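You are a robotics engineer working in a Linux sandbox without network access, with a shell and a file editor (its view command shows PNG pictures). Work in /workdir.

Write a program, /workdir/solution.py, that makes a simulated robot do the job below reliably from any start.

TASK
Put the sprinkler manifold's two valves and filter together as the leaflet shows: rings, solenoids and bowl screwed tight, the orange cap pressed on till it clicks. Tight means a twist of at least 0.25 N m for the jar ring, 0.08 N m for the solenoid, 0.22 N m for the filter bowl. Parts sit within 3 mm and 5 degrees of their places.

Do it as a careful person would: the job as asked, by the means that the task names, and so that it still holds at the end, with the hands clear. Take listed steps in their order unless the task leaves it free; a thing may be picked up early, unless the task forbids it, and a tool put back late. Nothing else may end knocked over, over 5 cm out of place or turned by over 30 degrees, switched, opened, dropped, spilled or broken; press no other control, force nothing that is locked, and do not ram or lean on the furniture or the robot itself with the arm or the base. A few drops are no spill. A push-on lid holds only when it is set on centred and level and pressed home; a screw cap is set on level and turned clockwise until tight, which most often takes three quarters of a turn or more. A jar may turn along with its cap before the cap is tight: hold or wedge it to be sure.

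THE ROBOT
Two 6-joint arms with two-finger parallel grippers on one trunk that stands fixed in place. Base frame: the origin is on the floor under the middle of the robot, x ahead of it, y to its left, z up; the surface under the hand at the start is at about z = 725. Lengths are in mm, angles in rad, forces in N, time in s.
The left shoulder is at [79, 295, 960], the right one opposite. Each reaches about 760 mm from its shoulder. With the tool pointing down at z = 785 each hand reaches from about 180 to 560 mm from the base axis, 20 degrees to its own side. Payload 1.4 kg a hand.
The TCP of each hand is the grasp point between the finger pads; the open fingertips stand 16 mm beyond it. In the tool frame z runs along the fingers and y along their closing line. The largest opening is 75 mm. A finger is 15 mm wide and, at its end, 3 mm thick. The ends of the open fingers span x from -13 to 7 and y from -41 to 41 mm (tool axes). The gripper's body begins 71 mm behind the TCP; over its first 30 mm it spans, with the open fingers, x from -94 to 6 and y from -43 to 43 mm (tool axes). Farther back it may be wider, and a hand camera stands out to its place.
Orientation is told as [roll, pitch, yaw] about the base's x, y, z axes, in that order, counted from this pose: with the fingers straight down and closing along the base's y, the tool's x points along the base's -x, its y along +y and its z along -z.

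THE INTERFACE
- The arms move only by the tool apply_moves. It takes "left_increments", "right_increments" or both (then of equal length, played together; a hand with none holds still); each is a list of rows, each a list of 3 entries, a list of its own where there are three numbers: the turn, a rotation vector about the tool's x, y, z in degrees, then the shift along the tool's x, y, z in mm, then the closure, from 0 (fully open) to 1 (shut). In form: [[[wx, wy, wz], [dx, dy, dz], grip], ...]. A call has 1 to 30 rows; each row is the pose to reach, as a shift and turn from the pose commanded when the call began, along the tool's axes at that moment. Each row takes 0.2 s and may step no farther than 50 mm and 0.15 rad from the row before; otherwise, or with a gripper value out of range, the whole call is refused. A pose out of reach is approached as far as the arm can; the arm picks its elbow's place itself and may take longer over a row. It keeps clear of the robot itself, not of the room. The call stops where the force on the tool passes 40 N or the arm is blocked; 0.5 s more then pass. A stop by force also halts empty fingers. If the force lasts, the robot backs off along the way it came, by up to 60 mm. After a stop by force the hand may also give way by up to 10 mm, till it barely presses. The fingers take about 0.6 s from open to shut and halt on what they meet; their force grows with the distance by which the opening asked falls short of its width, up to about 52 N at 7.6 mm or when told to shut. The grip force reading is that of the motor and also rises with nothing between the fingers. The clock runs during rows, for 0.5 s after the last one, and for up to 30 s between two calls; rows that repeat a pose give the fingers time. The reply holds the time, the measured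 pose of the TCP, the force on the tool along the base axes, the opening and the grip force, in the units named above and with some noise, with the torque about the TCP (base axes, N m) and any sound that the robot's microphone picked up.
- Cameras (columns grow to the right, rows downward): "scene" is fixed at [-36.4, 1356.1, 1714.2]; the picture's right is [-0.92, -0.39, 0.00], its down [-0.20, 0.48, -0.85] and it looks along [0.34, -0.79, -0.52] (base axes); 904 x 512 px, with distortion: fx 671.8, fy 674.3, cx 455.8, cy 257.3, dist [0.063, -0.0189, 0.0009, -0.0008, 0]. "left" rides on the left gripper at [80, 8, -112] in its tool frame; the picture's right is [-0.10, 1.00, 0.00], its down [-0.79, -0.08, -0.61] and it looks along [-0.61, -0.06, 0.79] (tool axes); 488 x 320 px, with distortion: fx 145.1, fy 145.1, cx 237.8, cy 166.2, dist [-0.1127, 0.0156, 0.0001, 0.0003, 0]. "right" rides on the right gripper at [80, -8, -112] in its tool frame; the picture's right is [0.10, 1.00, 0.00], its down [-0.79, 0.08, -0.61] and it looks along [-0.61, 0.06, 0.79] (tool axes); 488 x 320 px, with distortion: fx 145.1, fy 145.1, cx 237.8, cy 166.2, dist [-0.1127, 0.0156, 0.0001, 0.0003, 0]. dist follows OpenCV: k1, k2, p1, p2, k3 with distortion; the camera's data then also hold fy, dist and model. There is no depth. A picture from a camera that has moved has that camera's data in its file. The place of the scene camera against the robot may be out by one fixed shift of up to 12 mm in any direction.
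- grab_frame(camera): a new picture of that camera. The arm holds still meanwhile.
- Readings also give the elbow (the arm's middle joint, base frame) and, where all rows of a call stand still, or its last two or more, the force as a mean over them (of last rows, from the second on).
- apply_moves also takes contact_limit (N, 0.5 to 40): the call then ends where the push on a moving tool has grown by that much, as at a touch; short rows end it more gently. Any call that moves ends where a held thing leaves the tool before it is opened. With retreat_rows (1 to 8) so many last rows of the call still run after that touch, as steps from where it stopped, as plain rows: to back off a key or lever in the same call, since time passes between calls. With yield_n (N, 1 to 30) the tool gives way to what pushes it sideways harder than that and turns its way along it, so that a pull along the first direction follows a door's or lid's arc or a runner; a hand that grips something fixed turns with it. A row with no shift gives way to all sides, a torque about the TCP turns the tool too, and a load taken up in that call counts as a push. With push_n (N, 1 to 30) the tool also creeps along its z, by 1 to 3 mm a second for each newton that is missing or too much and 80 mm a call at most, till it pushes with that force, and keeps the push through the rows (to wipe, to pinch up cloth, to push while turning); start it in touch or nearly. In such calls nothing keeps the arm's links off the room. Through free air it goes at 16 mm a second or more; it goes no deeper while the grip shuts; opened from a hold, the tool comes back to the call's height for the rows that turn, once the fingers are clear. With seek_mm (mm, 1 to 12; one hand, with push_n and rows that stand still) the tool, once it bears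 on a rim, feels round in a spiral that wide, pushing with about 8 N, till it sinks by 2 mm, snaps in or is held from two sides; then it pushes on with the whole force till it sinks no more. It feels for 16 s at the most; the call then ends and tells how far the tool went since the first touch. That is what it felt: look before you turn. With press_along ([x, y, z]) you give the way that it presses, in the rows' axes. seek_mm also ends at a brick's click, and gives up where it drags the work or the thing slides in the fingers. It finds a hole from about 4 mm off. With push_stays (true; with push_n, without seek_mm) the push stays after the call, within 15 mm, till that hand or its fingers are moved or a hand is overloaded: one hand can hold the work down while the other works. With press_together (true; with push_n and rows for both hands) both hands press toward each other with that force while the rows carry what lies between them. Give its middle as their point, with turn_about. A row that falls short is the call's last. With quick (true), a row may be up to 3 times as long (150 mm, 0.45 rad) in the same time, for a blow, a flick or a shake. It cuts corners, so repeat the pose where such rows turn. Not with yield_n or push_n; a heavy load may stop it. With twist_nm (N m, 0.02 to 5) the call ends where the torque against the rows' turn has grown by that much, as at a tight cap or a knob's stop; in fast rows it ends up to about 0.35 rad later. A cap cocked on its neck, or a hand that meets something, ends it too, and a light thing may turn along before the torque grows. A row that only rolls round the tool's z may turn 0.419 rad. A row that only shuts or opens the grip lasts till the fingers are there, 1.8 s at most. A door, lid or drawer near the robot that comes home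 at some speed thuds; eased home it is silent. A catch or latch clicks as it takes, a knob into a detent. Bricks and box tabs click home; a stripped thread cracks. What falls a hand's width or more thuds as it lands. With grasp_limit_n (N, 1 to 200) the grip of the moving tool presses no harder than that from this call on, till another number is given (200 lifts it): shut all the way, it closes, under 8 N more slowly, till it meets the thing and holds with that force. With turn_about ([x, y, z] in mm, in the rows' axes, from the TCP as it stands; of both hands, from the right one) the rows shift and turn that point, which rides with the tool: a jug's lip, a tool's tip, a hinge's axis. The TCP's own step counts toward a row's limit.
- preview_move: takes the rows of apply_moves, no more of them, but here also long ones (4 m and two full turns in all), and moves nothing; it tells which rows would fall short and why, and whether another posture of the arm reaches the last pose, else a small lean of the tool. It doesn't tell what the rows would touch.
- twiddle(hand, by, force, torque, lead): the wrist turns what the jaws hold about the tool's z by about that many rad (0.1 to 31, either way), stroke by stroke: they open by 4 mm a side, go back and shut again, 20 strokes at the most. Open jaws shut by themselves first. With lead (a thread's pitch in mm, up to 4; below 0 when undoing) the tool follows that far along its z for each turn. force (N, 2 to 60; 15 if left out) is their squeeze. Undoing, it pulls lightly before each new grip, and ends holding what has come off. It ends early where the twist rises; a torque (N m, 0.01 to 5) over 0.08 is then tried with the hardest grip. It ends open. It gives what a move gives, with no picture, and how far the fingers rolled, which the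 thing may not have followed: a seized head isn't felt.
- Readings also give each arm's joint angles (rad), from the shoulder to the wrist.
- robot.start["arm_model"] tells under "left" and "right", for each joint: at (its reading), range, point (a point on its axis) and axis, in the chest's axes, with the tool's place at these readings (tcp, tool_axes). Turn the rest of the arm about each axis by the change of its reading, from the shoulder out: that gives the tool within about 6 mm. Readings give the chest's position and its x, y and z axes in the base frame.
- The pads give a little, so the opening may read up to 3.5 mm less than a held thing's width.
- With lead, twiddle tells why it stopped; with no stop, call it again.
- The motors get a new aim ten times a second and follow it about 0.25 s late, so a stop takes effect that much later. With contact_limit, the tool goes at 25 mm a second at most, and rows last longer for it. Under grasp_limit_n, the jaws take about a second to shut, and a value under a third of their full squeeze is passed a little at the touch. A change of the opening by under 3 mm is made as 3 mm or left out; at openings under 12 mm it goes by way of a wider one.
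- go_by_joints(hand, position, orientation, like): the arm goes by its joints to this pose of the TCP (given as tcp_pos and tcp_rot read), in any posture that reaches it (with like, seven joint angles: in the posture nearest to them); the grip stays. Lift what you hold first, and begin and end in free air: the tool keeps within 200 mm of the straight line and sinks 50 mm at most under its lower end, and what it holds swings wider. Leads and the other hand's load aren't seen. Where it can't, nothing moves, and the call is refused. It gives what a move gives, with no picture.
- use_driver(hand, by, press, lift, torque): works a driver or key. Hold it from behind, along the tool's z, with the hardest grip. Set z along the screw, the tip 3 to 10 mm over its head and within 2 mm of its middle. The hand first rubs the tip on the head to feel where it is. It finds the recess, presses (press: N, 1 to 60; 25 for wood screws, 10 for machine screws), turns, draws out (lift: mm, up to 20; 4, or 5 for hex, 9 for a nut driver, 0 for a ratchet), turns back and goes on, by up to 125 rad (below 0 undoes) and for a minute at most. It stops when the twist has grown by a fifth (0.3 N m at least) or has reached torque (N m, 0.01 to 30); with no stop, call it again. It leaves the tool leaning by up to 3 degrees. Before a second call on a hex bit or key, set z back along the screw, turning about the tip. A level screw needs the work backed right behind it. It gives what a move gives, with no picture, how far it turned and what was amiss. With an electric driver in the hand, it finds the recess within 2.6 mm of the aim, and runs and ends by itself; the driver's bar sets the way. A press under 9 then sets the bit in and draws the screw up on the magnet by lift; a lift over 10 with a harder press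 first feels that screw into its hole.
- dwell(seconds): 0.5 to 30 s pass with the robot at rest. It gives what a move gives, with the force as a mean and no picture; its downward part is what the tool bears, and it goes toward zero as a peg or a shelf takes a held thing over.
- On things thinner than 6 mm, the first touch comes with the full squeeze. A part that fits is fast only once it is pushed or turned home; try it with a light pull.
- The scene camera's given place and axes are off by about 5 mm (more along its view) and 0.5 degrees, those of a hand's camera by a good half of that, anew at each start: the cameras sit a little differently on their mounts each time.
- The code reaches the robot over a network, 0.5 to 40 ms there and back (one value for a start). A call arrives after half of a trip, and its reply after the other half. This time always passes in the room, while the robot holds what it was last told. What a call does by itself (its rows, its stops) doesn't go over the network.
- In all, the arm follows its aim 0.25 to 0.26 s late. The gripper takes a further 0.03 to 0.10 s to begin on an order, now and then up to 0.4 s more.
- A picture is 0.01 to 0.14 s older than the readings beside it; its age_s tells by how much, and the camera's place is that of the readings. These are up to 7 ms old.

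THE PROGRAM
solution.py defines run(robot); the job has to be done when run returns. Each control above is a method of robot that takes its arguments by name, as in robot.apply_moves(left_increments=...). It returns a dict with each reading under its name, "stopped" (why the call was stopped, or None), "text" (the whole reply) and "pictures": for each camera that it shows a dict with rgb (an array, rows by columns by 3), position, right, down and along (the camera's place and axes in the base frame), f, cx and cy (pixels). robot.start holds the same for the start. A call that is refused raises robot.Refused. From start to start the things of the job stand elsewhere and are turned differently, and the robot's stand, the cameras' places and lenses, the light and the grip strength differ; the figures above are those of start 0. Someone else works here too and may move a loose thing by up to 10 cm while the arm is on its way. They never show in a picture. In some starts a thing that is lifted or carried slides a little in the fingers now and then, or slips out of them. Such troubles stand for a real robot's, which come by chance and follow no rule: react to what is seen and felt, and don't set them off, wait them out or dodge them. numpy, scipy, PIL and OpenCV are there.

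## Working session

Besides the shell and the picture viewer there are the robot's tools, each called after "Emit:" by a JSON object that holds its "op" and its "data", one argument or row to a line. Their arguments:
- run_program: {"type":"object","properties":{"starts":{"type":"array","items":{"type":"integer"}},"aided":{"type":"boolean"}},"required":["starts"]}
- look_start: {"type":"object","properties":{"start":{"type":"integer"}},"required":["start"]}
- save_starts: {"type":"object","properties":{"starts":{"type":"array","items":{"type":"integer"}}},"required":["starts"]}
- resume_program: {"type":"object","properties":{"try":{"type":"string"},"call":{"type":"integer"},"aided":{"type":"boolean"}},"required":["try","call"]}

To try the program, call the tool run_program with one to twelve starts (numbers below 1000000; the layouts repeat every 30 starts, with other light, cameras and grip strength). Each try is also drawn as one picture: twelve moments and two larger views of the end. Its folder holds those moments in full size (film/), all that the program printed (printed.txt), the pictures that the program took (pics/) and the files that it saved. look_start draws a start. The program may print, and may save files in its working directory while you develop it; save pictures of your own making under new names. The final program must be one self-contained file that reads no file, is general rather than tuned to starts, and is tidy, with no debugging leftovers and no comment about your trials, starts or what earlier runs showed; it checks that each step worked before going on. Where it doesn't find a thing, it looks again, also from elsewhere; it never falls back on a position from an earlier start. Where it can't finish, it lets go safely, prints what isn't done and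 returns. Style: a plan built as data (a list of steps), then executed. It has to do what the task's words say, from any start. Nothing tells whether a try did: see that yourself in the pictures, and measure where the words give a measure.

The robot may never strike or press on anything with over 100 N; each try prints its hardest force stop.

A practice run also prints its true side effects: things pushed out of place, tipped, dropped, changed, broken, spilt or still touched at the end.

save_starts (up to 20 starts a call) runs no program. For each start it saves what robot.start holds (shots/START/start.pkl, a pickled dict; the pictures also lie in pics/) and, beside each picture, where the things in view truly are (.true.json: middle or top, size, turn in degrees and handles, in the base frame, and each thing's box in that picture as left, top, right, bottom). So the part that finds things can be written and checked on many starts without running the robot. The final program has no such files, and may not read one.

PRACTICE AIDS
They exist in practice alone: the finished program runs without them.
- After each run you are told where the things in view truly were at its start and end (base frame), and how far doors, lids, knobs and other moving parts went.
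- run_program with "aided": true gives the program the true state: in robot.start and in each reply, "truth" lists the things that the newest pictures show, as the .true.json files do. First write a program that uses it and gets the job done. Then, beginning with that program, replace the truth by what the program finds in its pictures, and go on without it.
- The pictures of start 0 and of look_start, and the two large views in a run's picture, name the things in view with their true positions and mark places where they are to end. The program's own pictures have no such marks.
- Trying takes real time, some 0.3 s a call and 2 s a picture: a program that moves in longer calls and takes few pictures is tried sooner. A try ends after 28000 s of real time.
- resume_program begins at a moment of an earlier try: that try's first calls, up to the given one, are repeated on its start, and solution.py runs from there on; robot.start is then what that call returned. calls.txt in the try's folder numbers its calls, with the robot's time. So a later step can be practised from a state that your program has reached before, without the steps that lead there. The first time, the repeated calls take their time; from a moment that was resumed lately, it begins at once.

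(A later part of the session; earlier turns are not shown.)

```bash
cd /workdir; cat src/f_bench.py src/k_job.py
```

```text
# ---------------------------------------------------------------- the bench: looking and getting about

LINK = Lathe([(0, -40, MIRROR), (42, -40), (42, 40), (0, 40)])
UNSEEN = [(Box((-300, 230), (-360, 360), (-12, 95)), frame())]
CAMERA_NOISE = spread(.03 * DEG, .12)


def find_board(pictures):
    """The board's rough pose: a wooden oblong with a dark middle, on green, in the fixed camera."""
    view, cell = View(pictures["scene"]), 4
    xs, ys = np.arange(100, 1100, cell), np.arange(-800, 700, cell)
    pixels = view.project(np.stack(grid(xs, ys, [BOARD_TOP]), 1))
    red, green, blue = np.log(view.sample(pixels) + 10).T
    warmth = np.clip(2 * red - green - blue, -.2, .8) * view.shows(pixels)
    top = np.dstack([warmth.reshape(len(xs), -1), .5 * np.clip(green, 3.8, 4.8).reshape(len(xs), -1)])
    best = (-np.inf, None)
    for heading in np.arange(-24, 25, 3) * DEG:
        x, y, _ = (np.stack(grid(np.arange(-65, 66), np.arange(-100, 101), [0]), 1) * cell @ turn(Z, heading)).T
        wood = (abs(x) < BOARD_HALF[0]) & (abs(y) < BOARD_HALF[1])
        dark = (abs(x - 35) < 48) & (abs(y) < 122)
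        rim = (abs(x + 15) < BOARD_HALF[0] + 15) & (abs(y) < BOARD_HALF[1] + 20) & ~wood
        wood &= ~dark
        pattern = np.stack([wood / wood.sum() - .6 * rim / rim.sum() - .4 * dark / dark.sum(),
                            .4 * wood / wood.sum() - .4 * dark / dark.sum()], 1).reshape(131, 201, 2)
        score = cv2.matchTemplate(top.astype(np.float32), pattern.astype(np.float32), cv2.TM_CCORR)
        i, j = np.unravel_index(score.argmax(), score.shape)
        if score[i, j] > best[0]:
            best = score[i, j], frame(turn(Z, heading), (xs[i + 65], ys[j + 100], BOARD_TOP))
    return best[1]


def likeness(seen, expected):
    ratio = np.log((seen + 12) / (expected + 12))
    light = ratio.mean(-1, keepdims=True)
    return np.exp(-.5 * ((light[..., 0] / .45) ** 2 + (norm(ratio - light) / .18) ** 2))


def search(score, mean, covariance, rounds, draws, random):
    """The cross-entropy method: draw, keep the best and draw again around them."""
    for _ in range(rounds):
        tries = np.vstack([mean, random.multivariate_normal(mean, covariance, draws, method="eigh")])
        scores = score(tries)
        best = tries[np.argsort(-scores)[:draws // 8]]
        mean, covariance = best[:draws // 16].mean(0), .2 * covariance + .9 * np.cov(best.T)
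    return best[0], scores.max()


@cache
def part_balls(kind):
    """Balls along the rims and flanks of a part."""
    balls = []
    for radius, _, low, high in kind.shape.drums:
        z, a = grid(np.linspace(low + 1, high - 1, int((high - low) / 14) + 2),
                    np.linspace(0, 2 * np.pi, int(radius / 2) + 4, endpoint=False))
        balls.append(np.c_[(radius - 1) * np.cos(a), (radius - 1) * np.sin(a), z, 1 + 0 * z])
    return np.vstack(balls)


class Bench:
    """What is known of the board, the manifold, the parts and the two arms."""

    def __init__(self, robot):
        self.robot = robot
        self.arms = [Arm(robot, hand) for hand in SIDES]
        self.board = find_board(robot.start["pictures"])
        self.manifold, self.manifold_doubt = self.board, spread(0, 0)
        self.parts, self.surveyed = [], False
        self.loosen(.6)
        self.random = np.random.default_rng(0)

    def other(self, arm):
        return self.arms[arm is self.arms[0]]

    def missing(self, kind):
        return kind.count - sum(part.kind is kind for part in self.parts)

    def loosen(self, play):
        """The manifold may have shifted between its cleats, and the board on the table."""
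        self.manifold_doubt = self.manifold_doubt + spread((1e-5, 1e-5, play / 150), (play, play, 1e-3))
        for arm in self.arms:
            arm.calibration.loosen(play)

    def fixture(self, *skipped):
        """The board, the manifold and the parts that are fitted to it."""
        return (placed(self.board, BOARD) + placed(self.manifold, MANIFOLD)
                + [p.body for p in self.parts if p.port and p not in skipped])

    def scenery(self, *skipped):
        """The table and the loose parts."""
        skipped += tuple(arm.part for arm in self.arms)
        return placed(self.board, TABLE) + [p.body for p in self.parts if not p.port and p not in skipped]

    def all_but(self, *skipped):
        return self.fixture(*skipped) + self.scenery(*skipped)

    def arm_bodies(self, arm):
        return arm.bodies(arm.pose) + [(LINK, shift(*p)) for p in arm.link_balls(arm.readings)]

    def obstacles(self, *skipped):
        return self.all_but(*skipped) + placed(self.board, SURROUNDINGS + ([] if self.surveyed else UNSEEN))

    def on_floor(self, points):
        """The places on the board or the table below some points."""
        local = carry(inverse(self.board), points)
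        local[..., 2] = np.where((abs(local[..., :2]) < BOARD_HALF).all(-1), 0, -BOARD_THICK)
        return carry(self.board, local)

    def on_top(self, points):
        """The places where things would land if they fell at some points."""
        eye = self.board[:3, 3] + 1e5 * Z
        rays = unit(points - eye)
        return eye + rays * cast(placed(self.board, TABLE) + self.fixture(), eye, rays)[0][:, None]

    # ---- looking

    def look(self, arm):
        """Take a picture with a hand's camera, and find the camera's pose by the fixture."""
        view = View(self.robot.grab_frame(camera=arm.hand)["pictures"][arm.hand])
        expected = view.pose = arm.calibration.camera(arm.readings)
        doubt = arm.calibration.doubt(arm.readings) + CAMERA_NOISE
        others = self.scenery() + [(a.part.body[0], a.pose @ a.hold) for a in self.arms if a.part]
        view.hands = arm.bodies(arm.pose) + self.arm_bodies(self.other(arm))
        view.balance(self.fixture() + others)
        fits = []
        for more, wanted in ((0, .33), (4, .25), (15, 0)):
            fits.append((*self.fit_camera(arm, view, expected, doubt + spread(more * DEG / 5, more), others), more))
            if max(fit[0] for fit in fits) > wanted:
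                break
        share, pose, manifold_motion, before, after, more = max(fits, key=lambda fit: fit[0] - fit[-1] / 300)
        view.trusted = share > .25
        view.pose = pose if view.trusted else expected
        if view.trusted:
            for each in self.arms:
                each.calibration.loosen(more * (share > fits[0][0] + .1))
            # What the picture alone says is what the fit has gained over the prediction.
            stiffness = np.linalg.inv(before[:6, :6])
            noise = np.linalg.inv(np.linalg.inv(after[:6, :6]) - .9999 * stiffness)
            step = untwist(pose @ inverse(expected), expected[:3, 3])
            seen = twist(step + noise @ stiffness @ step, expected[:3, 3]) @ expected
            arm.calibration.learn(arm.readings, seen, noise + CAMERA_NOISE)
            self.shift_manifold(manifold_motion, after[6:, 6:])
        view.hands[:len(PALM) + 2] = arm.bodies(view.pose @ inverse(arm.mount))
        seen_by(self, arm, view, locals())  #dbg
        return view

    def fit_camera(self, arm, view, expected, doubt, others):
        """Fit the camera and the manifold together: the share of the outline that was found, the
        camera's pose, the manifold's motion, and the doubt about both before and after."""
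        view.pose, middle = expected, self.manifold[:3, 3]
        before = np.block([[doubt, np.zeros((6, 6))], [np.zeros((6, 6)), self.manifold_doubt]])
        blur = view.focal[0] * np.sqrt(np.trace(doubt[:3, :3]) + np.trace(doubt[3:, 3:]) / 200 ** 2)
        if blur > 6:
            self.place_roughly(view, doubt, others)
        for reach in (8, 5, 3) if blur > 4 else (5, 3):
            view.hands[:len(PALM) + 2] = arm.bodies(view.pose @ inverse(arm.mount))
            edges = find_edges(view, self.fixture(), others, reach)
            if edges is None:
                return 0, expected, frame(), before, before
            slopes = np.c_[-edges.slopes(view.eye), edges.slopes(middle) * (edges.owners >= len(BOARD))[:, None]]
            prior = np.r_[untwist(expected @ inverse(view.pose), view.eye), np.zeros(6)]
            x, information, share = fit_edges([edges], slopes, prior, before * 3, reach)
            view.pose = twist(x[:6], view.eye) @ view.pose
        return share, view.pose, twist(x[6:], middle), before, np.linalg.inv(information / 3 + np.linalg.inv(before))

    def shift_manifold(self, motion, doubt):
        self.manifold, self.manifold_doubt = motion @ self.manifold, doubt
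        for part in self.parts:
            if part.port:
                part.pose = motion @ part.pose

    def place_roughly(self, view, doubt, others):
        """Bring the camera near its pose by the colours of the board, the manifold and the table."""
        pixels = view.pixels(6)
        rays = view.rays(pixels)
        depth, colours, _ = cast(self.fixture() + others, view.eye, rays)
        free = cast(view.hands, view.eye, rays)[2] < 0
        mask = np.zeros(view.image.shape[:2], np.float32)
        mask[tuple(pixels[free].astype(int).T[::-1])] = 1
        mask = cv2.dilate(mask, np.ones((6, 6)))
        points = view.eye + rays * np.minimum(depth, 1e4)[:, None]
        near = (abs(carry(inverse(self.board), points) + [40, 0, 0]) < [185, 350, 100]).all(1)
        keep = self.random.permutation(np.flatnonzero(free & near & np.isfinite(colours[:, 0])))[:900]
        soft, stiffness = cv2.GaussianBlur(view.image, None, 1.5), np.linalg.inv(doubt)

        def score(xs):
            pixels = view.project(carry(inverse(twist(xs, view.eye)), points[keep]))
            shown = view.sample(pixels, mask) * view.shows(pixels)
            return (((likeness(view.sample(pixels, soft), colours[keep]) - .5) * shown).sum(1)
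                    - .5 * ((xs @ stiffness) * xs).sum(1))
        if len(keep):
            view.pose = twist(search(score, np.zeros(6), doubt * 1.5, 9, 240, self.random)[0], view.eye) @ view.pose

    # ---- getting about

    def room(self, arm, angles, obstacles, opening=None):
        """The least gap between the arm, with what it holds, and the obstacles, for each set of angles."""
        balls = hand_balls(arm["opening"] if opening is None else opening)
        if arm.part:
            load = part_balls(arm.part.kind)
            balls = np.vstack([balls, np.c_[carry(arm.hold, load[:, :3]), load[:, 3]]])
        links = arm.link_balls(angles)
        points = np.concatenate([carry(arm.tool_at(angles), balls[:, :3]), links], 1)
        radii = np.r_[balls[:, 3], np.full(links.shape[1], 40)]
        return np.minimum(gaps(obstacles, points, radii).min(1),
                          gaps(self.arm_bodies(self.other(arm)), points[:, ::5], radii[::5] + 30).min(1))

    def detours(self, arm, ends):
        """Corners of ways between two poses: first straight over the bench at some height, then at random."""
        outward = unit((ends[:, :3, 3] - arm.shoulder[:3, 3]) * [1, 1, 0])
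        start, stop = angles = arm.angles_for(ends)
        for inward, level in product((.25, -.1), (0, 50, 80, 110, 140, 175, 210)):
            rise = np.maximum(BOARD_TOP + level - ends[:, 2, 3], 0)[:, None] * (level > 0)
            yield start, *arm.angles_for(moved(ends, rise * (Z - inward * outward))), stop
        high = np.c_[angles[:, :1], np.tile(arm.angles_for(self.rest_pose(arm))[1:], (2, 1))]
        for _ in range(80):
            lifted = arm.angles_for(moved(ends, self.random.normal((0, 0, 20), 12, (2, 3))))
            lifted = np.where(slack(lifted)[:, None] > .02, lifted, angles)
            far = lifted + self.random.uniform(.1, 1, (2, 1)) * (high - lifted) + self.random.normal(0, .08, (2, 6))
            yield start, lifted[0], *far, lifted[1], stop

    def route(self, arm, tool):
        """Joint readings that lead to a pose, over whatever stands between, and the room at each."""
        ends, obstacles = np.array([arm.aim, tool]), self.obstacles()
        wanted = np.minimum(self.room(arm, arm.angles_for(ends), obstacles) - 1.5, 14)
        best = (-np.inf, None)
        for number, corners in enumerate(map(np.array, self.detours(arm, ends))):
            if best[0] >= -number / 7:
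                break
            if slack(corners[1:-1]).min() < min(.02, slack(corners[[0, -1]]).min()) or np.isnan(corners).any():
                continue
            path = np.vstack([np.linspace(a, b, int(norm(b - a) / .035) + 2)[1:] for a, b in zip(corners, corners[1:])])
            away = norm(arm.tool_at(path)[:, None, :3, 3] - ends[:, :3, 3])
            room = self.room(arm, path, obstacles)
            spare = (room - np.minimum((wanted + .15 * away).min(1), 14)).min()
            if spare > best[0] and room.min() > min(wanted.min(), 4):
                best = spare, (path, room)
        number > 7 and note("route", number, best[0], wanted)  #dbg
        if best[1] is None:
            raise Trouble("no clear way for the arm")
        return best[1]

    def travel(self, arm, tool):
        if arm.adrift:
            arm.go_by_joints(arm.command)
        path, room = self.route(arm, tool)
        if not arm.follow(path, np.clip(1.3 * minimum_filter1d(room, 5), 7, 28 if arm.part else 39)):
            raise Trouble("the arm was stopped on its way")
        arm.adrift = norm(arm.command[:3, 3] - arm.reading[:3, 3]) > 5

    def rest_pose(self, arm):
        return tool_pose(arm.shoulder[:3, 3] + (240, 110 * arm.side, -20), 25 * DEG * arm.side)

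    def park(self, arm):
        if norm(arm.pose[:3, 3] - self.rest_pose(arm)[:3, 3]) > 40:
            self.travel(arm, self.rest_pose(arm))

    def viewpoints(self, arm, target, distance=150, elevation=55 * DEG, aside=0.):
        """Tool poses that show a point, with their costs, the nearest to the wish first."""
        offset = target - arm.shoulder[:3, 3]
        swing, tilt, below, far = grid(np.arange(-60, 61, 15) * DEG, np.arange(-20, 51, 10) * DEG,
                                       np.array([4, 12, 22]) * DEG, distance * np.array([1, 1.2, 1.45, 1.75, 2.1]))
        heading = np.arctan2(offset[1], offset[0]) + swing
        tools = tool_pose(np.zeros(3), heading, tilt)
        sight = tool_pose(np.zeros(3), heading, tilt + below)[:, :3, 2]
        tools[:, :3, 3] = target - far[:, None] * sight - (tools @ arm.mount)[:, :3, 3]
        angles = arm.angles_for(tools)
        cost = (3 * np.log(far / distance) + 2 * abs(np.pi / 2 - tilt - below - elevation)
                + abs(swing - aside) + abs(below - 12 * DEG))
        order = [i for i in np.argsort(cost) if slack(angles[i]) > .1]
        obstacles = self.obstacles()
        for first in range(0, len(order), 25):
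            some = np.array(order[first:first + 25])
            for i in some[self.room(arm, angles[some], obstacles) > 18]:
                yield cost[i], tools[i]

    def look_at(self, arm, target, **wish):
        for _, tool in self.viewpoints(arm, target, **wish):
            self.travel(arm, tool)
            return self.look(arm)
        raise Trouble("no place to look from")

    def look_closely(self, target):
        """Two pictures of a place, from different sides."""
        arm = self.arms[int(carry(inverse(self.board), target)[1] < 10)]
        self.park(self.other(arm))
        first = np.sign(target[1] - (arm.pose @ arm.mount)[1, 3]) * 35 * DEG
        return [self.look_at(arm, target, distance=125, elevation=50 * DEG, aside=aside) for aside in (first, -first)]

    def survey(self):
        """Pictures of the whole working area. The first survey also calibrates the hands; later
        ones look from other places."""
        stations = np.array([(-60, 60, 0), (-130, 20, -30), (40, 130, 25), (-170, 160, 25), (-110, 270, -20),
                             (60, 280, -30), (50, 260, 30)])
        views = []
        for arm in self.arms:
            self.park(self.other(arm))
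            own = []
            for x, y, aside in stations + self.surveyed * self.random.uniform(-1, 1, stations.shape) * (40, 30, 20):
                target = carry(self.board, (x, y * arm.side, 0))
                own.append(self.look_at(arm, target, distance=220, aside=aside * DEG * arm.side))
            if not self.surveyed:
                arm.find_fingers(own[:4])
            views += [view for view in own if view.trusted]
        return views
# ---------------------------------------------------------------- the job

def valve_steps(port):
    return [Step(DIAPHRAGM, port, Narrow(50, 21, -4 * DEG, 8), 35.3),
            Step(SPRING, port, Narrow(61.3, 5, 10 * DEG), 55, (DIAPHRAGM,)),
            Step(BONNET, port, Narrow(50, 21, -4 * DEG), 46.3),
            Step(RING, port, Narrow(74.6, 16.5, 5 * DEG, 15), 48, (BONNET,), screw, 39.5, .25, 3),
            Step(PLUNGER, port, Narrow(83.3, 4), 77.2, (BONNET,)),
            Step(SOLENOID, port, Narrow(107.2, 4), 88.3, (BONNET, PLUNGER), screw, 83.5, .08, 1.5)]


PLAN = [step for pair in zip(valve_steps("middle valve"), valve_steps("right valve")) for step in pair] + [
    Step(GASKET, "filter", Narrow(50, 20, 12 * DEG), 49, (), push_down, 36.8),
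    Step(SCREEN, "filter", Narrow(50, 13, -5 * DEG), 42),
    Step(BOWL, "filter", Narrow(50, 20, 2.5 * DEG), 48.7, (), screw, 39.5, .22, 3),
    Step(CAP, "filter", Narrow(130.5, 7.5, 8 * DEG), 126, (BOWL,), snap_on, 119.5)]


def examine(bench, step, part):
    """Measure a part in its pictures; tell whether it is there."""
    finder = Finder(bench, part.kind, [Evidence(view, bench, (part,)) for view in part.views], (part,))
    finds = finder.around(part.pose)
    if step.misfit(bench, part.pose)[0] < 30:
        finds += [finder.judge(step.pose(bench, height), spread(1 * DEG, (.8, .8, 1.5)))
                  for height in np.arange(step.home or step.rest, step.rest + 4, 3)]
    best = max(finds, key=lambda find: find.worth)
    found(bench, part, best, part.views, "examine", finds, step)  #dbg
    if best.likely:
        part.pose = best.pose
    return best.likely


def locate(bench, step):
    """The part for a step, seen from close by. If it isn't where it was, it is sought near there
    and then all over the bench."""
    refuted, surveys = [], 0
    while len(refuted) < 6:
        loose = [part for part in bench.parts if part.kind is step.kind and not part.port]
        if bench.missing(step.kind) and surveys < (1 if loose else 3):
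            search_bench(bench, refuted)
            surveys += 1
            continue
        if not loose:
            break
        part = min(loose, key=lambda part: min(step.misfit(bench, part.pose)[0], 35))
        if part.views and examine(bench, step, part) and step.is_placed(bench, part):
            return part
        part.views = bench.look_closely(part.middle)
        if examine(bench, step, part):
            return part
        bench.parts.remove(part)
        refuted.append(part)
        take_stock(bench, part.views, [step.kind], refuted)
    raise Missing(f"the {step.kind.name} is not to be found")


def put_in(bench, step, leg):
    """Set the held part in its place and let go of it; it keeps pictures of the result."""
    arm, part, insertion = leg.arm, leg.arm.part, Insertion(bench, step, leg.arm, leg.put)
    insertion.approach()
    if part.kind.soft:
        insertion.hook()
    else:
        insertion.insert()
    if step.fasten is screw:
        for watcher in insertion.arms[1:]:
            bench.park(watcher)
        arm.through(arc(arm.aim, insertion.point, 0, 30 * DEG))
    elif step.fasten is snap_on:
        press(arm, insertion.point, range(5, 31, 5))
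    let_go(arm)
    bench.loosen(.4)
    withdraw(bench, arm)
    part.views = [bench.look(each) for each in (insertion.arms[:1] if step.fasten is screw else insertion.arms)]


def bring(bench, step, part):
    """Carry a part to its place, or as far toward it as one grip allows."""
    leg = step.plan_leg(bench, part)
    if leg is None:
        return dislodge(bench, step, part)
    origin = part.pose
    take(bench, part, leg)
    try:
        put_in(bench, step, leg) if leg.last else set_down(bench, leg)
    except Trouble as trouble:
        note("put back", trouble)  #dbg
        if leg.arm.part:
            set_down(bench, replace(leg, put=leg.take, target=origin))
        raise trouble


def dislodge(bench, step, part):
    """Do something about a part that cannot be taken as it lies."""
    if part.kind.soft and norm(part.middle - carry(bench.board, GASKET_STAND)) < 15:
        unseat(bench, part)
    elif part.kind.soft and step.misfit(bench, part.pose)[0] < 8:
        push_down(bench, step, part)
    else:
        bench.parts.sort(key=lambda other: other is part)
        shove(bench, part)


def shove(bench, part):
    raise Trouble(f"no way to take the {part.kind.name}")


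def free_hands(bench):
    """Put down what is still held, open the fingers and draw the hands back from whatever they are at."""
    for arm in bench.arms:
        with suppress(Trouble):
            if arm.part:
                pose = arm.pose @ arm.hold
                floor = bench.on_top(carry(pose, part_balls(arm.part.kind)[:, :3]))[:, 2].max()
                arm.straight(moved(arm.aim, (lowered(arm.part.kind, pose, floor) - pose)[:3, 3]), 8, contact_limit=12)
        with suppress(Trouble):
            if arm.part:
                let_go(arm)
            elif arm.closure > 1 - (arm["opening"] - 2) / FULL_OPENING:
                arm.set_opening(open_width(arm["opening"] / 2 + 1))
            if bench.room(arm, arm.readings[None], bench.obstacles())[0] < 8 or arm.reply["stopped"]:
                withdraw(bench, arm)


def carry_out(bench, step):
    """Look at the part and make the next move with it, again and again, till the step is seen to be done."""
    idle, lowest, last = 0, np.inf, None
    for _ in range(12):
        part = None
        try:
            part = locate(bench, step)
            height = step.misfit(bench, part.pose)[2]
            note("STEP", part.kind.name, step.port, np.array(step.misfit(bench, part.pose)) * [1, 57.3, 1], idle)  #dbg
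            if step.is_done(bench, part):
                part.pose, part.port, part.views = step.pose(bench, step.home or step.rest), step.port, []
                return
            idle, lowest = (idle + 1, lowest) if height > lowest - 1 else (0, height)
            if step.fasten and step.is_placed(bench, part) and (idle < 2 or height < step.rest - 2.5):
                part.views = []
                step.fasten(bench, step, part)
            else:
                idle, lowest = 0, np.inf
                bring(bench, step, part)
        except Missing:
            raise
        except (Trouble, bench.robot.Refused) as trouble:
            print(f"{step.kind.name}, {step.port}: {trouble}")
            troubled(bench, step, trouble)  #dbg
            last = trouble
            bench.loosen(1.5)
            if isinstance(trouble, Slipped):
                part.pose = frame(EYE, bench.on_top(part.middle[None])[0])
            for each in bench.parts:
                each.views = []
            free_hands(bench)
    raise Trouble(last or f"the {step.kind.name} does not stay in its place")


def run(robot):
    bench, steps = Bench(robot), list(PLAN)
    try:
        search_bench(bench)
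        while steps:
            carry_out(bench, steps[0])
            steps.pop(0)
    except (Trouble, robot.Refused) as trouble:
        print(f"Given up: {trouble}. Not done:", "; ".join(f"{step.kind.name} ({step.port})" for step in steps))
    free_hands(bench)
    for arm in bench.arms:
        with suppress(Trouble):
            bench.park(arm)
    if not steps:
        print("The valves and the filter are put together.")
```

```bash
cd /workdir; cat src/g_finding.py src/i_skills.py
```

```text
# ---------------------------------------------------------------- finding parts

TONES = np.array([[1 / 3, .707, .408], [1 / 3, 0, -.816], [1 / 3, -.707, .408]], np.float32)
TINT = np.float32([-.1, .16, -.02])         # what the wood's glow does to the tones of a flank
SEARCHED = ((-340, 235), (-385, 370))       # in the board's frame


def tones(colours):
    """Brightness and two axes of hue; light and shade change only the first."""
    return np.log(np.maximum(colours, 0).astype(np.float32) + 12) @ TONES


def bell(offsets, sigma):
    return np.exp((offsets / np.float32(sigma)) ** 2 @ np.float32([-.5] * 3))


def blurred(image, width):
    return cv2.GaussianBlur(image, None, width)


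class Evidence:
    """What a picture shows beyond the bare bench."""

    def __init__(self, view, bench, sought):
        self.view, self.seen = view, tones(view.image)
        self.rays = view.rays(view.pixels(2))
        depth, colours, owners = (self.image(a) for a in cast(
            placed(bench.board, TABLE) + bench.fixture(*sought), view.eye, self.rays))
        self.depth, self.weight = np.minimum(depth, 1e4), np.isfinite(colours[..., 0]).astype(np.float32)
        seen, bare = cv2.resize(self.seen, None, None, .5, .5, cv2.INTER_AREA), tones(np.nan_to_num(colours))
        # The table's and the board's own tones follow the picture, with its blotches and soft shadows.
        close = (depth < 500) & (self.weight > 0)
        for owner in (0, 1):
            area = (owners == owner)[..., None].astype(np.float32)
            if (close & (owners == owner)).any():
                bare += area * np.median((seen - bare)[close & (owners == owner)], 0)
            for width, sigma in ((10, (.35, .04, .035)), (5, (.2, .035, .03)), (2.5, (.1, .03, .025))):
                alike = area * bell(seen - bare, sigma)[..., None]
                bare += area * blurred(alike * (seen - bare), width) / (blurred(alike, width)[..., None] + .03)
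        bare, built = blurred(self.enlarged(bare), .7), cv2.dilate(np.float32(owners > 1), np.ones((3, 3)))
        steep = np.hypot(*np.gradient(bare, axis=(0, 1))) * 1.2
        sigma = steep + np.float32([.07, .03, .025]) + self.enlarged(built)[..., None] * np.float32([.25, .04, .03])
        offsets = self.seen - bare
        self.bare = (bell(offsets, sigma) + .02 * bell(offsets + np.float32(.2 * X), sigma * np.float32([3, 1.5, 1.5]))) / sigma.prod(-1)
        even = np.exp(-(cv2.dilate(norm(steep), np.ones((5, 5))) / .05) ** 2)
        self.mirrored = .3 * even * bell(offsets + np.float32(.3 * X), (.17, .07, .05))
        self.weight *= 1 - .5 * built
        self.cover(view.hands + bench.scenery(*sought)[1:] + placed(bench.board, SURROUNDINGS))

    def image(self, values):
        return values.reshape(*self.view.size // 2, *values.shape[1:]).swapaxes(0, 1).astype(np.float32)

    def enlarged(self, image):
        return cv2.resize(image.astype(np.float32), tuple(self.view.size))

    def cover(self, bodies):
        """Known things hide what is behind them, and their own pixels tell nothing more."""
        depth = cv2.erode(self.image(cast(bodies, self.view.eye, self.rays)[0]), np.ones((3, 3)))
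        self.weight[depth < self.depth + 10] = 0
        self.depth = np.minimum(self.depth, depth)

    def maps(self, colours):
        """How much each pixel speaks for each colour, from -1 to 1; the last map is for their absence."""
        maps = []
        for colour in colours:
            mirror = np.isnan(colour[0])
            tone = tones(np.array(STEEL if mirror else colour) * .85)
            vivid = norm(tone[1:])
            hue = turn(X, np.arctan2(tone[2], tone[1])).astype(np.float32)
            offsets, sigma = self.seen - tone * np.float32([1, .88, .88]), (.3, .05 + .22 * vivid, .04 + .05 * vivid)
            odds = (500 * bell(offsets @ hue, sigma) + 250 * bell((offsets - TINT) @ hue, sigma) + 3) / (self.bare + 8)
            maps.append(np.log(odds + mirror * (12 + 2000 * self.mirrored) / (self.bare + 8) ** .6))
        best = np.maximum(np.max(maps, 0), 0)
        maps = np.tanh(np.float32(maps + [-best]) / 3) - np.float32([.12 * np.minimum(best - m, best) for m in maps] + [0 * best])
        return maps * self.enlarged(self.weight)


class Sprites:
    """Evenly spread points of a shape's visible surface, for each angle between its axis and the
    line of sight. Every third point lies just outside the outline."""
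    STEP = 10 * DEG

    def __init__(self, shape):
        self.colours = np.array(list({str(colour): colour for colour in shape.colours}.values()))
        size, rows = shape.radius + 7, []
        plane = (np.arange(6000)[:, None] * [.754878, .56984] % 1 * 2 - 1) * size
        for camera in turn(Y, np.arange(19) * self.STEP):
            eye, rays = 250 * camera[:, 2], unit(np.insert(plane, 2, -250, 1) @ camera.T)
            depth, colours, _ = shape.cast(eye + shape.middle, rays)
            hit = np.isfinite(depth)
            halo = abs(KDTree(plane[hit]).query(plane)[0] - 5) < 2
            some = np.c_[np.flatnonzero(hit)[:128].reshape(-1, 2), np.flatnonzero(halo)[:64]].ravel()
            paints = norm(np.nan_to_num(colours[some, None]) - np.nan_to_num(self.colours)).argmin(1)
            rows.append((eye + rays[some] * np.where(hit, depth, 250)[some, None],
                         np.where(hit[some], paints, len(self.colours)), hit.mean() * 4 * size ** 2))
        self.points, paints, self.areas = (np.array(column) for column in zip(*rows))
        # A polished flank mirrors the floor when it stands and the lamps when it lies.
        self.paints = np.array([np.where(np.isnan(np.r_[self.colours[:, 0], 0])[paints], 0, paints), paints])

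    @staticmethod
    @cache
    def of(kind):
        return Sprites(kind.shape)


@dataclass
class Find:
    pose: np.ndarray
    area: float             # of it that the pictures show
    quality: float          # the mean evidence of the colours there
    share: float            # of the outline that meets an edge
    ease: float             # how readily a part would stay in that pose

    @property
    def worth(self):
        return self.area * (self.quality + .12) * self.share ** 2 * self.ease

    @property
    def likely(self):
        return self.quality > .07 and self.share > .14 or self.ease > 1 and self.quality > -.1 and self.share > .35


class Finder:
    """Looks for one kind of part in some pictures."""

    def __init__(self, bench, kind, pictures, sought=()):
        self.bench, self.kind, self.sprites, self.others = bench, kind, Sprites.of(kind), bench.all_but(*sought)
        self.levels = [lowered(kind, turned_over(kind, frame()))] + resting_poses(kind)
        self.maps = [(picture, picture.maps(self.sprites.colours)) for picture in pictures]

    def middle(self, pose):
        return carry(pose, self.kind.shape.middle)

    def nearest(self, point):
        """The pictures that show a point best, with their maps."""
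        def distance(picture):
            pixel, far = picture.view.project(point), norm(point - picture.view.eye)
            free = picture.view.shows(pixel) and picture.view.sample(pixel / 2, picture.depth) > far - 30
            return far + 1e3 * (not free)
        return sorted(self.maps, key=lambda pair: distance(pair[0]))[:5]

    def weigh(self, maps, poses, count):
        """The evidence for each pose, and the area that it comes from."""
        middles, axes = poses[:, :3] @ np.r_[self.kind.shape.middle, 1], poses[:, :3, 2]
        upright, total, area = (abs(axes[:, 2]) > .8).astype(int), 0, 0
        for picture, stack in maps:
            view = picture.view
            sight = unit(view.eye - middles)
            k = np.round(angle_between(sight, axes) / Sprites.STEP).astype(int)
            aside = unit(np.cross(axes, sight))
            points = middles[:, None] + self.sprites.points[k, :count] @ np.stack([np.cross(aside, axes), aside, axes], 1)
            pixels = view.project(points)
            halved = pixels / 2 - .25
            shown = view.shows(pixels) & (view.sample(halved, picture.depth) > norm(points - view.eye) - 6)
            pixels[..., 1] += self.sprites.paints[upright, k, :count] * stack.shape[1]
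            size = 1.5 * self.sprites.areas[k] * (200 / norm(view.eye - middles)) ** 2
            total = total + size * (shown * view.sample(pixels, stack.reshape(-1, stack.shape[2]))).mean(1)
            area = area + size / 1.5 * (shown * view.sample(halved, picture.weight)).mean(1)
        return total, area

    def spots(self, count):
        """The places on the floor above which the pictures agree most on the part's colours."""
        cell = np.clip(self.kind.radius / 2, 2.5, 6)
        xs, ys = (np.arange(*span, cell) for span in SEARCHED)
        floor = self.bench.on_floor(carry(self.bench.board, np.stack(grid(xs, ys, [0]), 1)))
        top = self.bench.on_top(floor)
        floor = np.where(top[:, 2:] > floor[:, 2:] + 15, top, floor)
        points = floor + np.linspace(3, max(self.kind.length - 1, 11), 4)[:, None, None] * Z
        total, weight = np.zeros(points.shape[:2]), np.full(points.shape[:2], .3)
        for picture, stack in self.maps:
            view = picture.view
            far = norm(points - view.eye)
            near = far < 480
            pixels = view.project(points[near])
            counts = view.shows(pixels) * (view.sample(pixels / 2, picture.depth) > far[near] - 6) * (200 / far[near]) ** 2
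            total[near] += counts * view.sample(pixels, stack[:-1].max(0))
            weight[near] += counts
        worth = (np.maximum(total / weight, 0) ** 2).sum(0).reshape(len(xs), -1)
        worth = (blurred(worth, .6 * self.kind.radius / cell) - .7 * blurred(worth, 2 * self.kind.radius / cell)).ravel()
        for _ in range(count):
            spot = floor[worth.argmax()]
            worth[norm((floor - spot)[:, :2]) < .8 * self.kind.shape.radius] = -np.inf
            yield spot

    def refine(self, maps, pose, doubt):
        middle = self.middle(pose)
        x, _ = search(lambda xs: self.weigh(maps, twist(xs, middle) @ pose, 75)[0], np.zeros(6), doubt, 6, 96,
                      self.bench.random)
        return twist(x, middle) @ pose

    def ease(self, pose):
        """1 on the level floor, less if it leans on something or on nothing, 0 inside something."""
        points = carry(pose, part_balls(self.kind)[:, :3])
        floors = self.bench.on_floor(points)[:, 2]
        tilt, height = angle_between(pose[:3, 2], Z), pose[2, 3] - floors[0]
        if np.ptp(floors) < 1 and any(abs(angle_between(rest[:3, 2], Z) - tilt) < 2 * DEG and abs(rest[2, 3] - height) < 1
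                                      for rest in self.levels):
            return 1
        room = gaps(self.others, points, 1)
        leans = np.ptp(floors) > 1 or (room[points[:, 2] > floors + 4.5] < 2.5).any()
        return 0 if room.min() < -4 else .85 if leans else .55

    def judge(self, pose, doubt=None):
        """Lay a pose on the pictures' edges and weigh it. A pose that comes with its doubt is an expected one."""
        maps, ease = self.nearest(self.middle(pose)), self.ease(pose) if doubt is None else 1.1
        if doubt is None:
            doubt = spread((1e-4, 1e-4, 3 * DEG), (1.5, 1.5, .2)) if ease == 1 else spread(3 * DEG, 1.5)
        motion, _, share = fit_bodies([picture.view for picture, _ in maps], [(self.kind.shape, pose)], self.others,
                                      self.middle(pose), doubt, (3, 2) if len(maps) > 2 else (5, 3))
        pose = motion @ pose
        (score,), (area,) = self.weigh(maps, pose[None], 192)
        if self.kind.reversible and pose[2, 2] < 0:
            pose = turned_over(self.kind, pose)
        return Find(pose, area, score / (area + .2 * self.sprites.areas.mean()), share, ease)

    def judge_best(self, maps, poses):
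        scores, areas = self.weigh(maps, np.array(poses), 192)
        scores *= [self.ease(pose) > 0 for pose in poses]
        return [self.judge(pose) for pose, score, area in zip(poses, scores, areas)
                if score > max(.7 * scores.max(), .06 * area)]

    def rests(self, spot):
        """The ways to rest near a spot, with their scores."""
        kind, steps = self.kind, np.linspace(-.8, .8, 9) * self.kind.shape.radius
        rests = self.levels[:2] + [frame(turn(Z, heading)) @ pose for pose in self.levels[2:] for heading in ROLLS[::3]]
        places = self.bench.on_floor(spot + np.stack(grid(steps, steps, [0]), 1))
        raised = self.bench.on_top(places)
        places = np.vstack([places, raised[raised[:, 2] > places[:, 2] + 1]])
        poses = moved(np.array(rests)[:, None], places).reshape(-1, 4, 4)
        return poses, self.weigh(self.nearest(spot + kind.shape.middle), poses, 30)[0]

    def best_of(self, poses, scores):
        """The finds that can be made of some rough poses, lying level or leaning on something."""
        kind, maps, guesses = self.kind, self.nearest(self.middle(poses[scores.argmax()])), []
        slide = spread(0, (1 - Z) * kind.shape.radius / 6)
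        for _ in range(4):
            pose = poses[scores.argmax()]
            cosines = poses[:, :3, 2] @ pose[:3, 2]
            scores = np.where((abs(cosines) if kind.reversible else cosines) > .77, -np.inf, scores)
            pose = self.refine(maps, pose, spread((0, 0, 12 * DEG), 0) + slide)
            guesses += [pose, self.refine(maps, pose, spread(12 * DEG, (2.5, 2.5, 4)) + slide)]
        return self.judge_best(maps, guesses)

    def around(self, pose):
        """The finds at and near a pose."""
        maps = self.nearest(self.middle(pose))
        strays = [self.refine(maps, pose, spread(turns * DEG, shifts)) for turns, shifts in ((5, 2), (12, 4), (25, 6))]
        return [self.judge(pose)] + self.judge_best(maps, strays) + self.best_of(*self.rests(self.middle(pose)))

    def anywhere(self, count):
        """The finds at the likeliest places."""
        places, finds = [], []
        for poses, scores in sorted(map(self.rests, self.spots(24)), key=lambda pair: -pair[1].max()):
            place = self.middle(poses[scores.argmax()])
            if len(places) < count and scores.max() > 0 and all(norm(place - p) > 1.5 * self.kind.radius for p in places):
                places.append(place)
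                finds += self.best_of(poses, scores)
        return finds


def take_stock(bench, views, kinds, refuted=()):
    """List the parts that are missing and that the pictures show, but not at places where they were sought in vain."""
    pictures = [Evidence(view, bench, ()) for view in views]
    for kind in kinds:
        finds = Finder(bench, kind, pictures).anywhere(bench.missing(kind) + 3) if bench.missing(kind) else []
        for find in sorted(finds, key=lambda find: -find.worth):
            part = Part(kind, find.pose)
            taken = [p.middle for p in (*bench.parts, *refuted) if p.kind is kind]
            if find.likely and bench.missing(kind) and all(norm(part.middle - p) > 1.5 * kind.radius for p in taken):
                bench.parts.append(part)
                found(bench, part, find, views, "stock")  #dbg
                for picture in pictures:
                    picture.cover([part.body])


def search_bench(bench, refuted=()):
    """Survey the bench and list all loose parts anew."""
    views = bench.survey()
    bench.parts, bench.surveyed = [part for part in bench.parts if part.port], True
    take_stock(bench, views, KINDS, refuted)
# ---------------------------------------------------------------- taking and setting down

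def refit(bench, part, views, doubt, centre=None, reaches=(5, 3)):
    """Fit a part's pose to pictures; tell the share of its outline that was found."""
    centre = part.middle if centre is None else centre
    motion, _, share = fit_bodies(views, [part.body], bench.all_but(part), centre, doubt, reaches)
    note("refit", part.kind.name, len(views), untwist(motion, part.middle) * ([57] * 3 + [1] * 3), share)  #dbg
    part.pose = motion @ part.pose
    return share


def tool_for(target, hold, near):
    """The tool's pose that brings a held part to the target, rolled to be most like another."""
    m = target[:3, :3].T @ near[:3, :3] @ hold[:3, :3]
    return target @ frame(turn(Z, np.arctan2(m[1, 0] - m[0, 1], m[0, 0] + m[1, 1]))) @ inverse(hold)


def home_in(arm, tool, point, away, across, height=1., bias=np.zeros(6), tries=4):
    """Come to a pose from one side, again and again, till what the joints' friction leaves of
    the way is made up for. The miss is judged at a point; the correction is returned."""
    for attempt in range(tries):
        aim = twist(bias, point) @ tool
        if attempt:
            arrived = arm.through([moved(aim, k * away + s * tool[:3, 1])
                                   for k, s in ((.7, 0), (1, 2), (1, 0), (.65, 0), (.3, 0), (0, 0), (0, 0))])
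        else:
            arrived = arm.straight(aim, 7)
        if not arrived:
            raise Trouble("the hand was stopped")
        miss = untwist(tool @ inverse(arm.pose), point)
        note("miss", miss * ([57] * 3 + [1] * 3))  #dbg
        if norm(miss[3:5]) < across and abs(miss[5]) < height or attempt == tries - 1:
            return bias + np.r_[np.zeros(5), miss[5]] / 2
        bias = bias + np.clip(miss, -3, 3) * (.8 if attempt < 1 else .55)


def clear_of(bench, arm, tool, openings, wanted):
    """The nearest pose on the fingers' straight way out of a pose at which they have room."""
    backs = moved(tool, np.arange(25, 106, 10)[:, None] * way_out(tool))
    angles, obstacles = arm.angles_for(backs), bench.obstacles()
    room = np.min([bench.room(arm, angles, obstacles, opening) for opening in openings], 0)
    return backs[np.where(slack(angles) > .02, np.minimum(room, wanted), -np.inf).argmax()]


def come_near(bench, arm, tool, opening):
    bench.park(bench.other(arm))
    arm.set_opening(opening)
    bench.travel(arm, clear_of(bench, arm, tool, [opening], 11))


def withdraw(bench, arm):
    arm.straight(clear_of(bench, arm, arm.aim, (0, 25, 50, FULL_OPENING), 7), 8)


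def held_at(kind, tool, pose, grip):
    """A part's pose in the tool's frame once the fingers have brought it into their middle."""
    hold = inverse(tool) @ pose @ shift(*kind.shape.middle)
    axis = unit(hold[:3, 2] * [1, 0, 1])
    place = hold[:3, 3] * [1, 0, 1] + inverse(grip)[:3, 3] * Y
    return frame(np.stack([np.cross(Y, axis), Y, axis], 1), place) @ shift(*-kind.shape.middle)


def reach_for(bench, part, leg):
    """Bring the open fingers round a part, if it is still there; the grip is returned."""
    grip = inverse(part.pose) @ leg.take
    come_near(bench, leg.arm, leg.take, open_width(leg.radius))
    view = bench.look(leg.arm)
    here, *others = Finder(bench, part.kind, [Evidence(view, bench, (part,))], (part,)).around(part.pose)
    found(bench, part, here, [view], "reach", others)  #dbg
    if (here.quality < 0 or norm((here.pose - part.pose) @ np.r_[part.kind.shape.middle, 1]) > 4
            or any(other.likely and other.worth > 3 * here.worth for other in others)):
        raise Trouble(f"the {part.kind.name} has moved")
    refit(bench, part, part.views + [view], spread(.3 * DEG, (1, 1, .3)))
    tool, part.views = part.pose @ grip, []
    home_in(leg.arm, tool, tool[:3, 3], 6 * way_out(tool), 1.3, .9, tries=3)
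    return grip


def take(bench, part, leg):
    arm, kind = leg.arm, part.kind
    grip = reach_for(bench, part, leg)
    arm.squeeze(kind.squeeze)
    note("shut", arm["opening"], 2 * leg.radius, arm["gripper_force"])  #dbg
    if not max(2 * leg.radius - 5, 1) < arm["opening"] < 2 * leg.radius + 2:
        raise Trouble(f"the fingers missed the {kind.name}")
    arm.part, arm.width = part, arm["opening"]
    arm.hold = arm.taken = held_at(kind, arm.pose, part.pose, grip)
    if not arm.straight(moved(arm.aim, 22 * Z), 6):
        raise Trouble(f"the {kind.name} does not come away")


def unseat(bench, part):
    """On its stand a soft ring's wall cannot be got at. It is pinched across and worked up and
    sideways, twisting to and fro, so that it comes to lie askew."""
    part.pose = frame(EYE, part.middle - part.kind.shape.middle)
    _, leg = Stance(bench, Grips(pinches(part.kind)), part.pose, bench.obstacles(part)).best(3)
    if leg is None:
        raise Trouble(f"no way to take the {part.kind.name}")
    arm, share = leg.arm, np.arange(1, 71) / 70
    reach_for(bench, part, leg)
    arm.squeeze(7, 2 * leg.radius - 8)
    aside = arm.aim[:3, 1] * bench.random.choice((-1, 1))
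    turns = np.outer(np.arccos(np.cos(14 * np.pi * share)) / np.pi, -20 * DEG * Z)
    tools = twist(np.c_[turns, np.outer(share, 14 * Z) + np.outer(share ** 2, 10 * aside)], part.middle) @ arm.aim
    for stroke in np.split(tools, 7):
        arm.through(stroke)
    arm.set_opening(open_width(leg.radius))
    withdraw(bench, arm)


def check_hold(bench, arm, views):
    """Measure the held part. It is taken to sit as it was gripped, unless the pictures are
    clearly better met if it has slid between the pads or swung about the closing line."""
    part, tool = arm.part, arm.pose
    pad, fits = carry(tool, 8 * Z), []
    for swing, doubt, reaches in [(0, (.5, .5), (4, 3))] + [(s, (3, 2), (8, 4, 3)) for s in (0, -14, 14)]:
        part.pose = twist(np.r_[swing * DEG * tool[:3, 1], 0, 0, 0], pad) @ tool @ arm.taken
        doubt = spread(np.array([.5, doubt[0], .5]) * DEG, (doubt[1], .6, doubt[1]), tool[:3, :3])
        fits.append((refit(bench, part, views, doubt, pad, reaches), inverse(tool) @ part.pose))
    share, arm.hold = fits[0]
    if max(fit[0] for fit in fits) > 1.15 * share + .02:
        share, arm.hold = max(fits, key=lambda fit: fit[0])
        arm.taken = arm.hold
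    note("hold", np.array([f[0] for f in fits]), arm.taken is arm.hold)  #dbg
    part.pose = tool @ arm.hold
    mark(bench, part, views)  #dbg
    return share


def watch(bench, arm, point):
    """Bring the other hand's camera to where it sees a point from the side."""
    watcher = bench.other(arm)
    own = unit((point - (arm.pose @ arm.mount)[:3, 3]) * [1, 1, 0])
    choices = []
    for cost, tool in islice(bench.viewpoints(watcher, point, 160, 35 * DEG, -30 * DEG * watcher.side), 30):
        sight = unit((point - (tool @ watcher.mount)[:3, 3]) * [1, 1, 0])
        choices.append((cost + 3 * (sight @ own) ** 2, tool))
    if not choices:
        return []
    bench.travel(watcher, min(choices, key=lambda choice: choice[0])[1])
    return [watcher]


def let_go(arm):
    """Take the strain off the arm and open the fingers."""
    part, arm.part = arm.part, None
    part.pose = arm.pose @ arm.hold
    arm.through([arm.pose])
    arm.set_opening(open_width(arm["opening"] / 2 + 1 + part.kind.soft))


def set_down(bench, leg):
    arm, part = leg.arm, leg.arm.part
    bench.travel(arm, moved(tool_for(leg.target, arm.hold, leg.put), 20 * Z))
    check_hold(bench, arm, [bench.look(arm)])
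    arm.straight(moved(tool_for(leg.target, arm.hold, leg.put), -3.5 * Z), 5)
    let_go(arm)
    part.pose = frame(leg.target[:3, :3], np.r_[part.pose[:2, 3], leg.target[2, 3]])
    withdraw(bench, arm)
```

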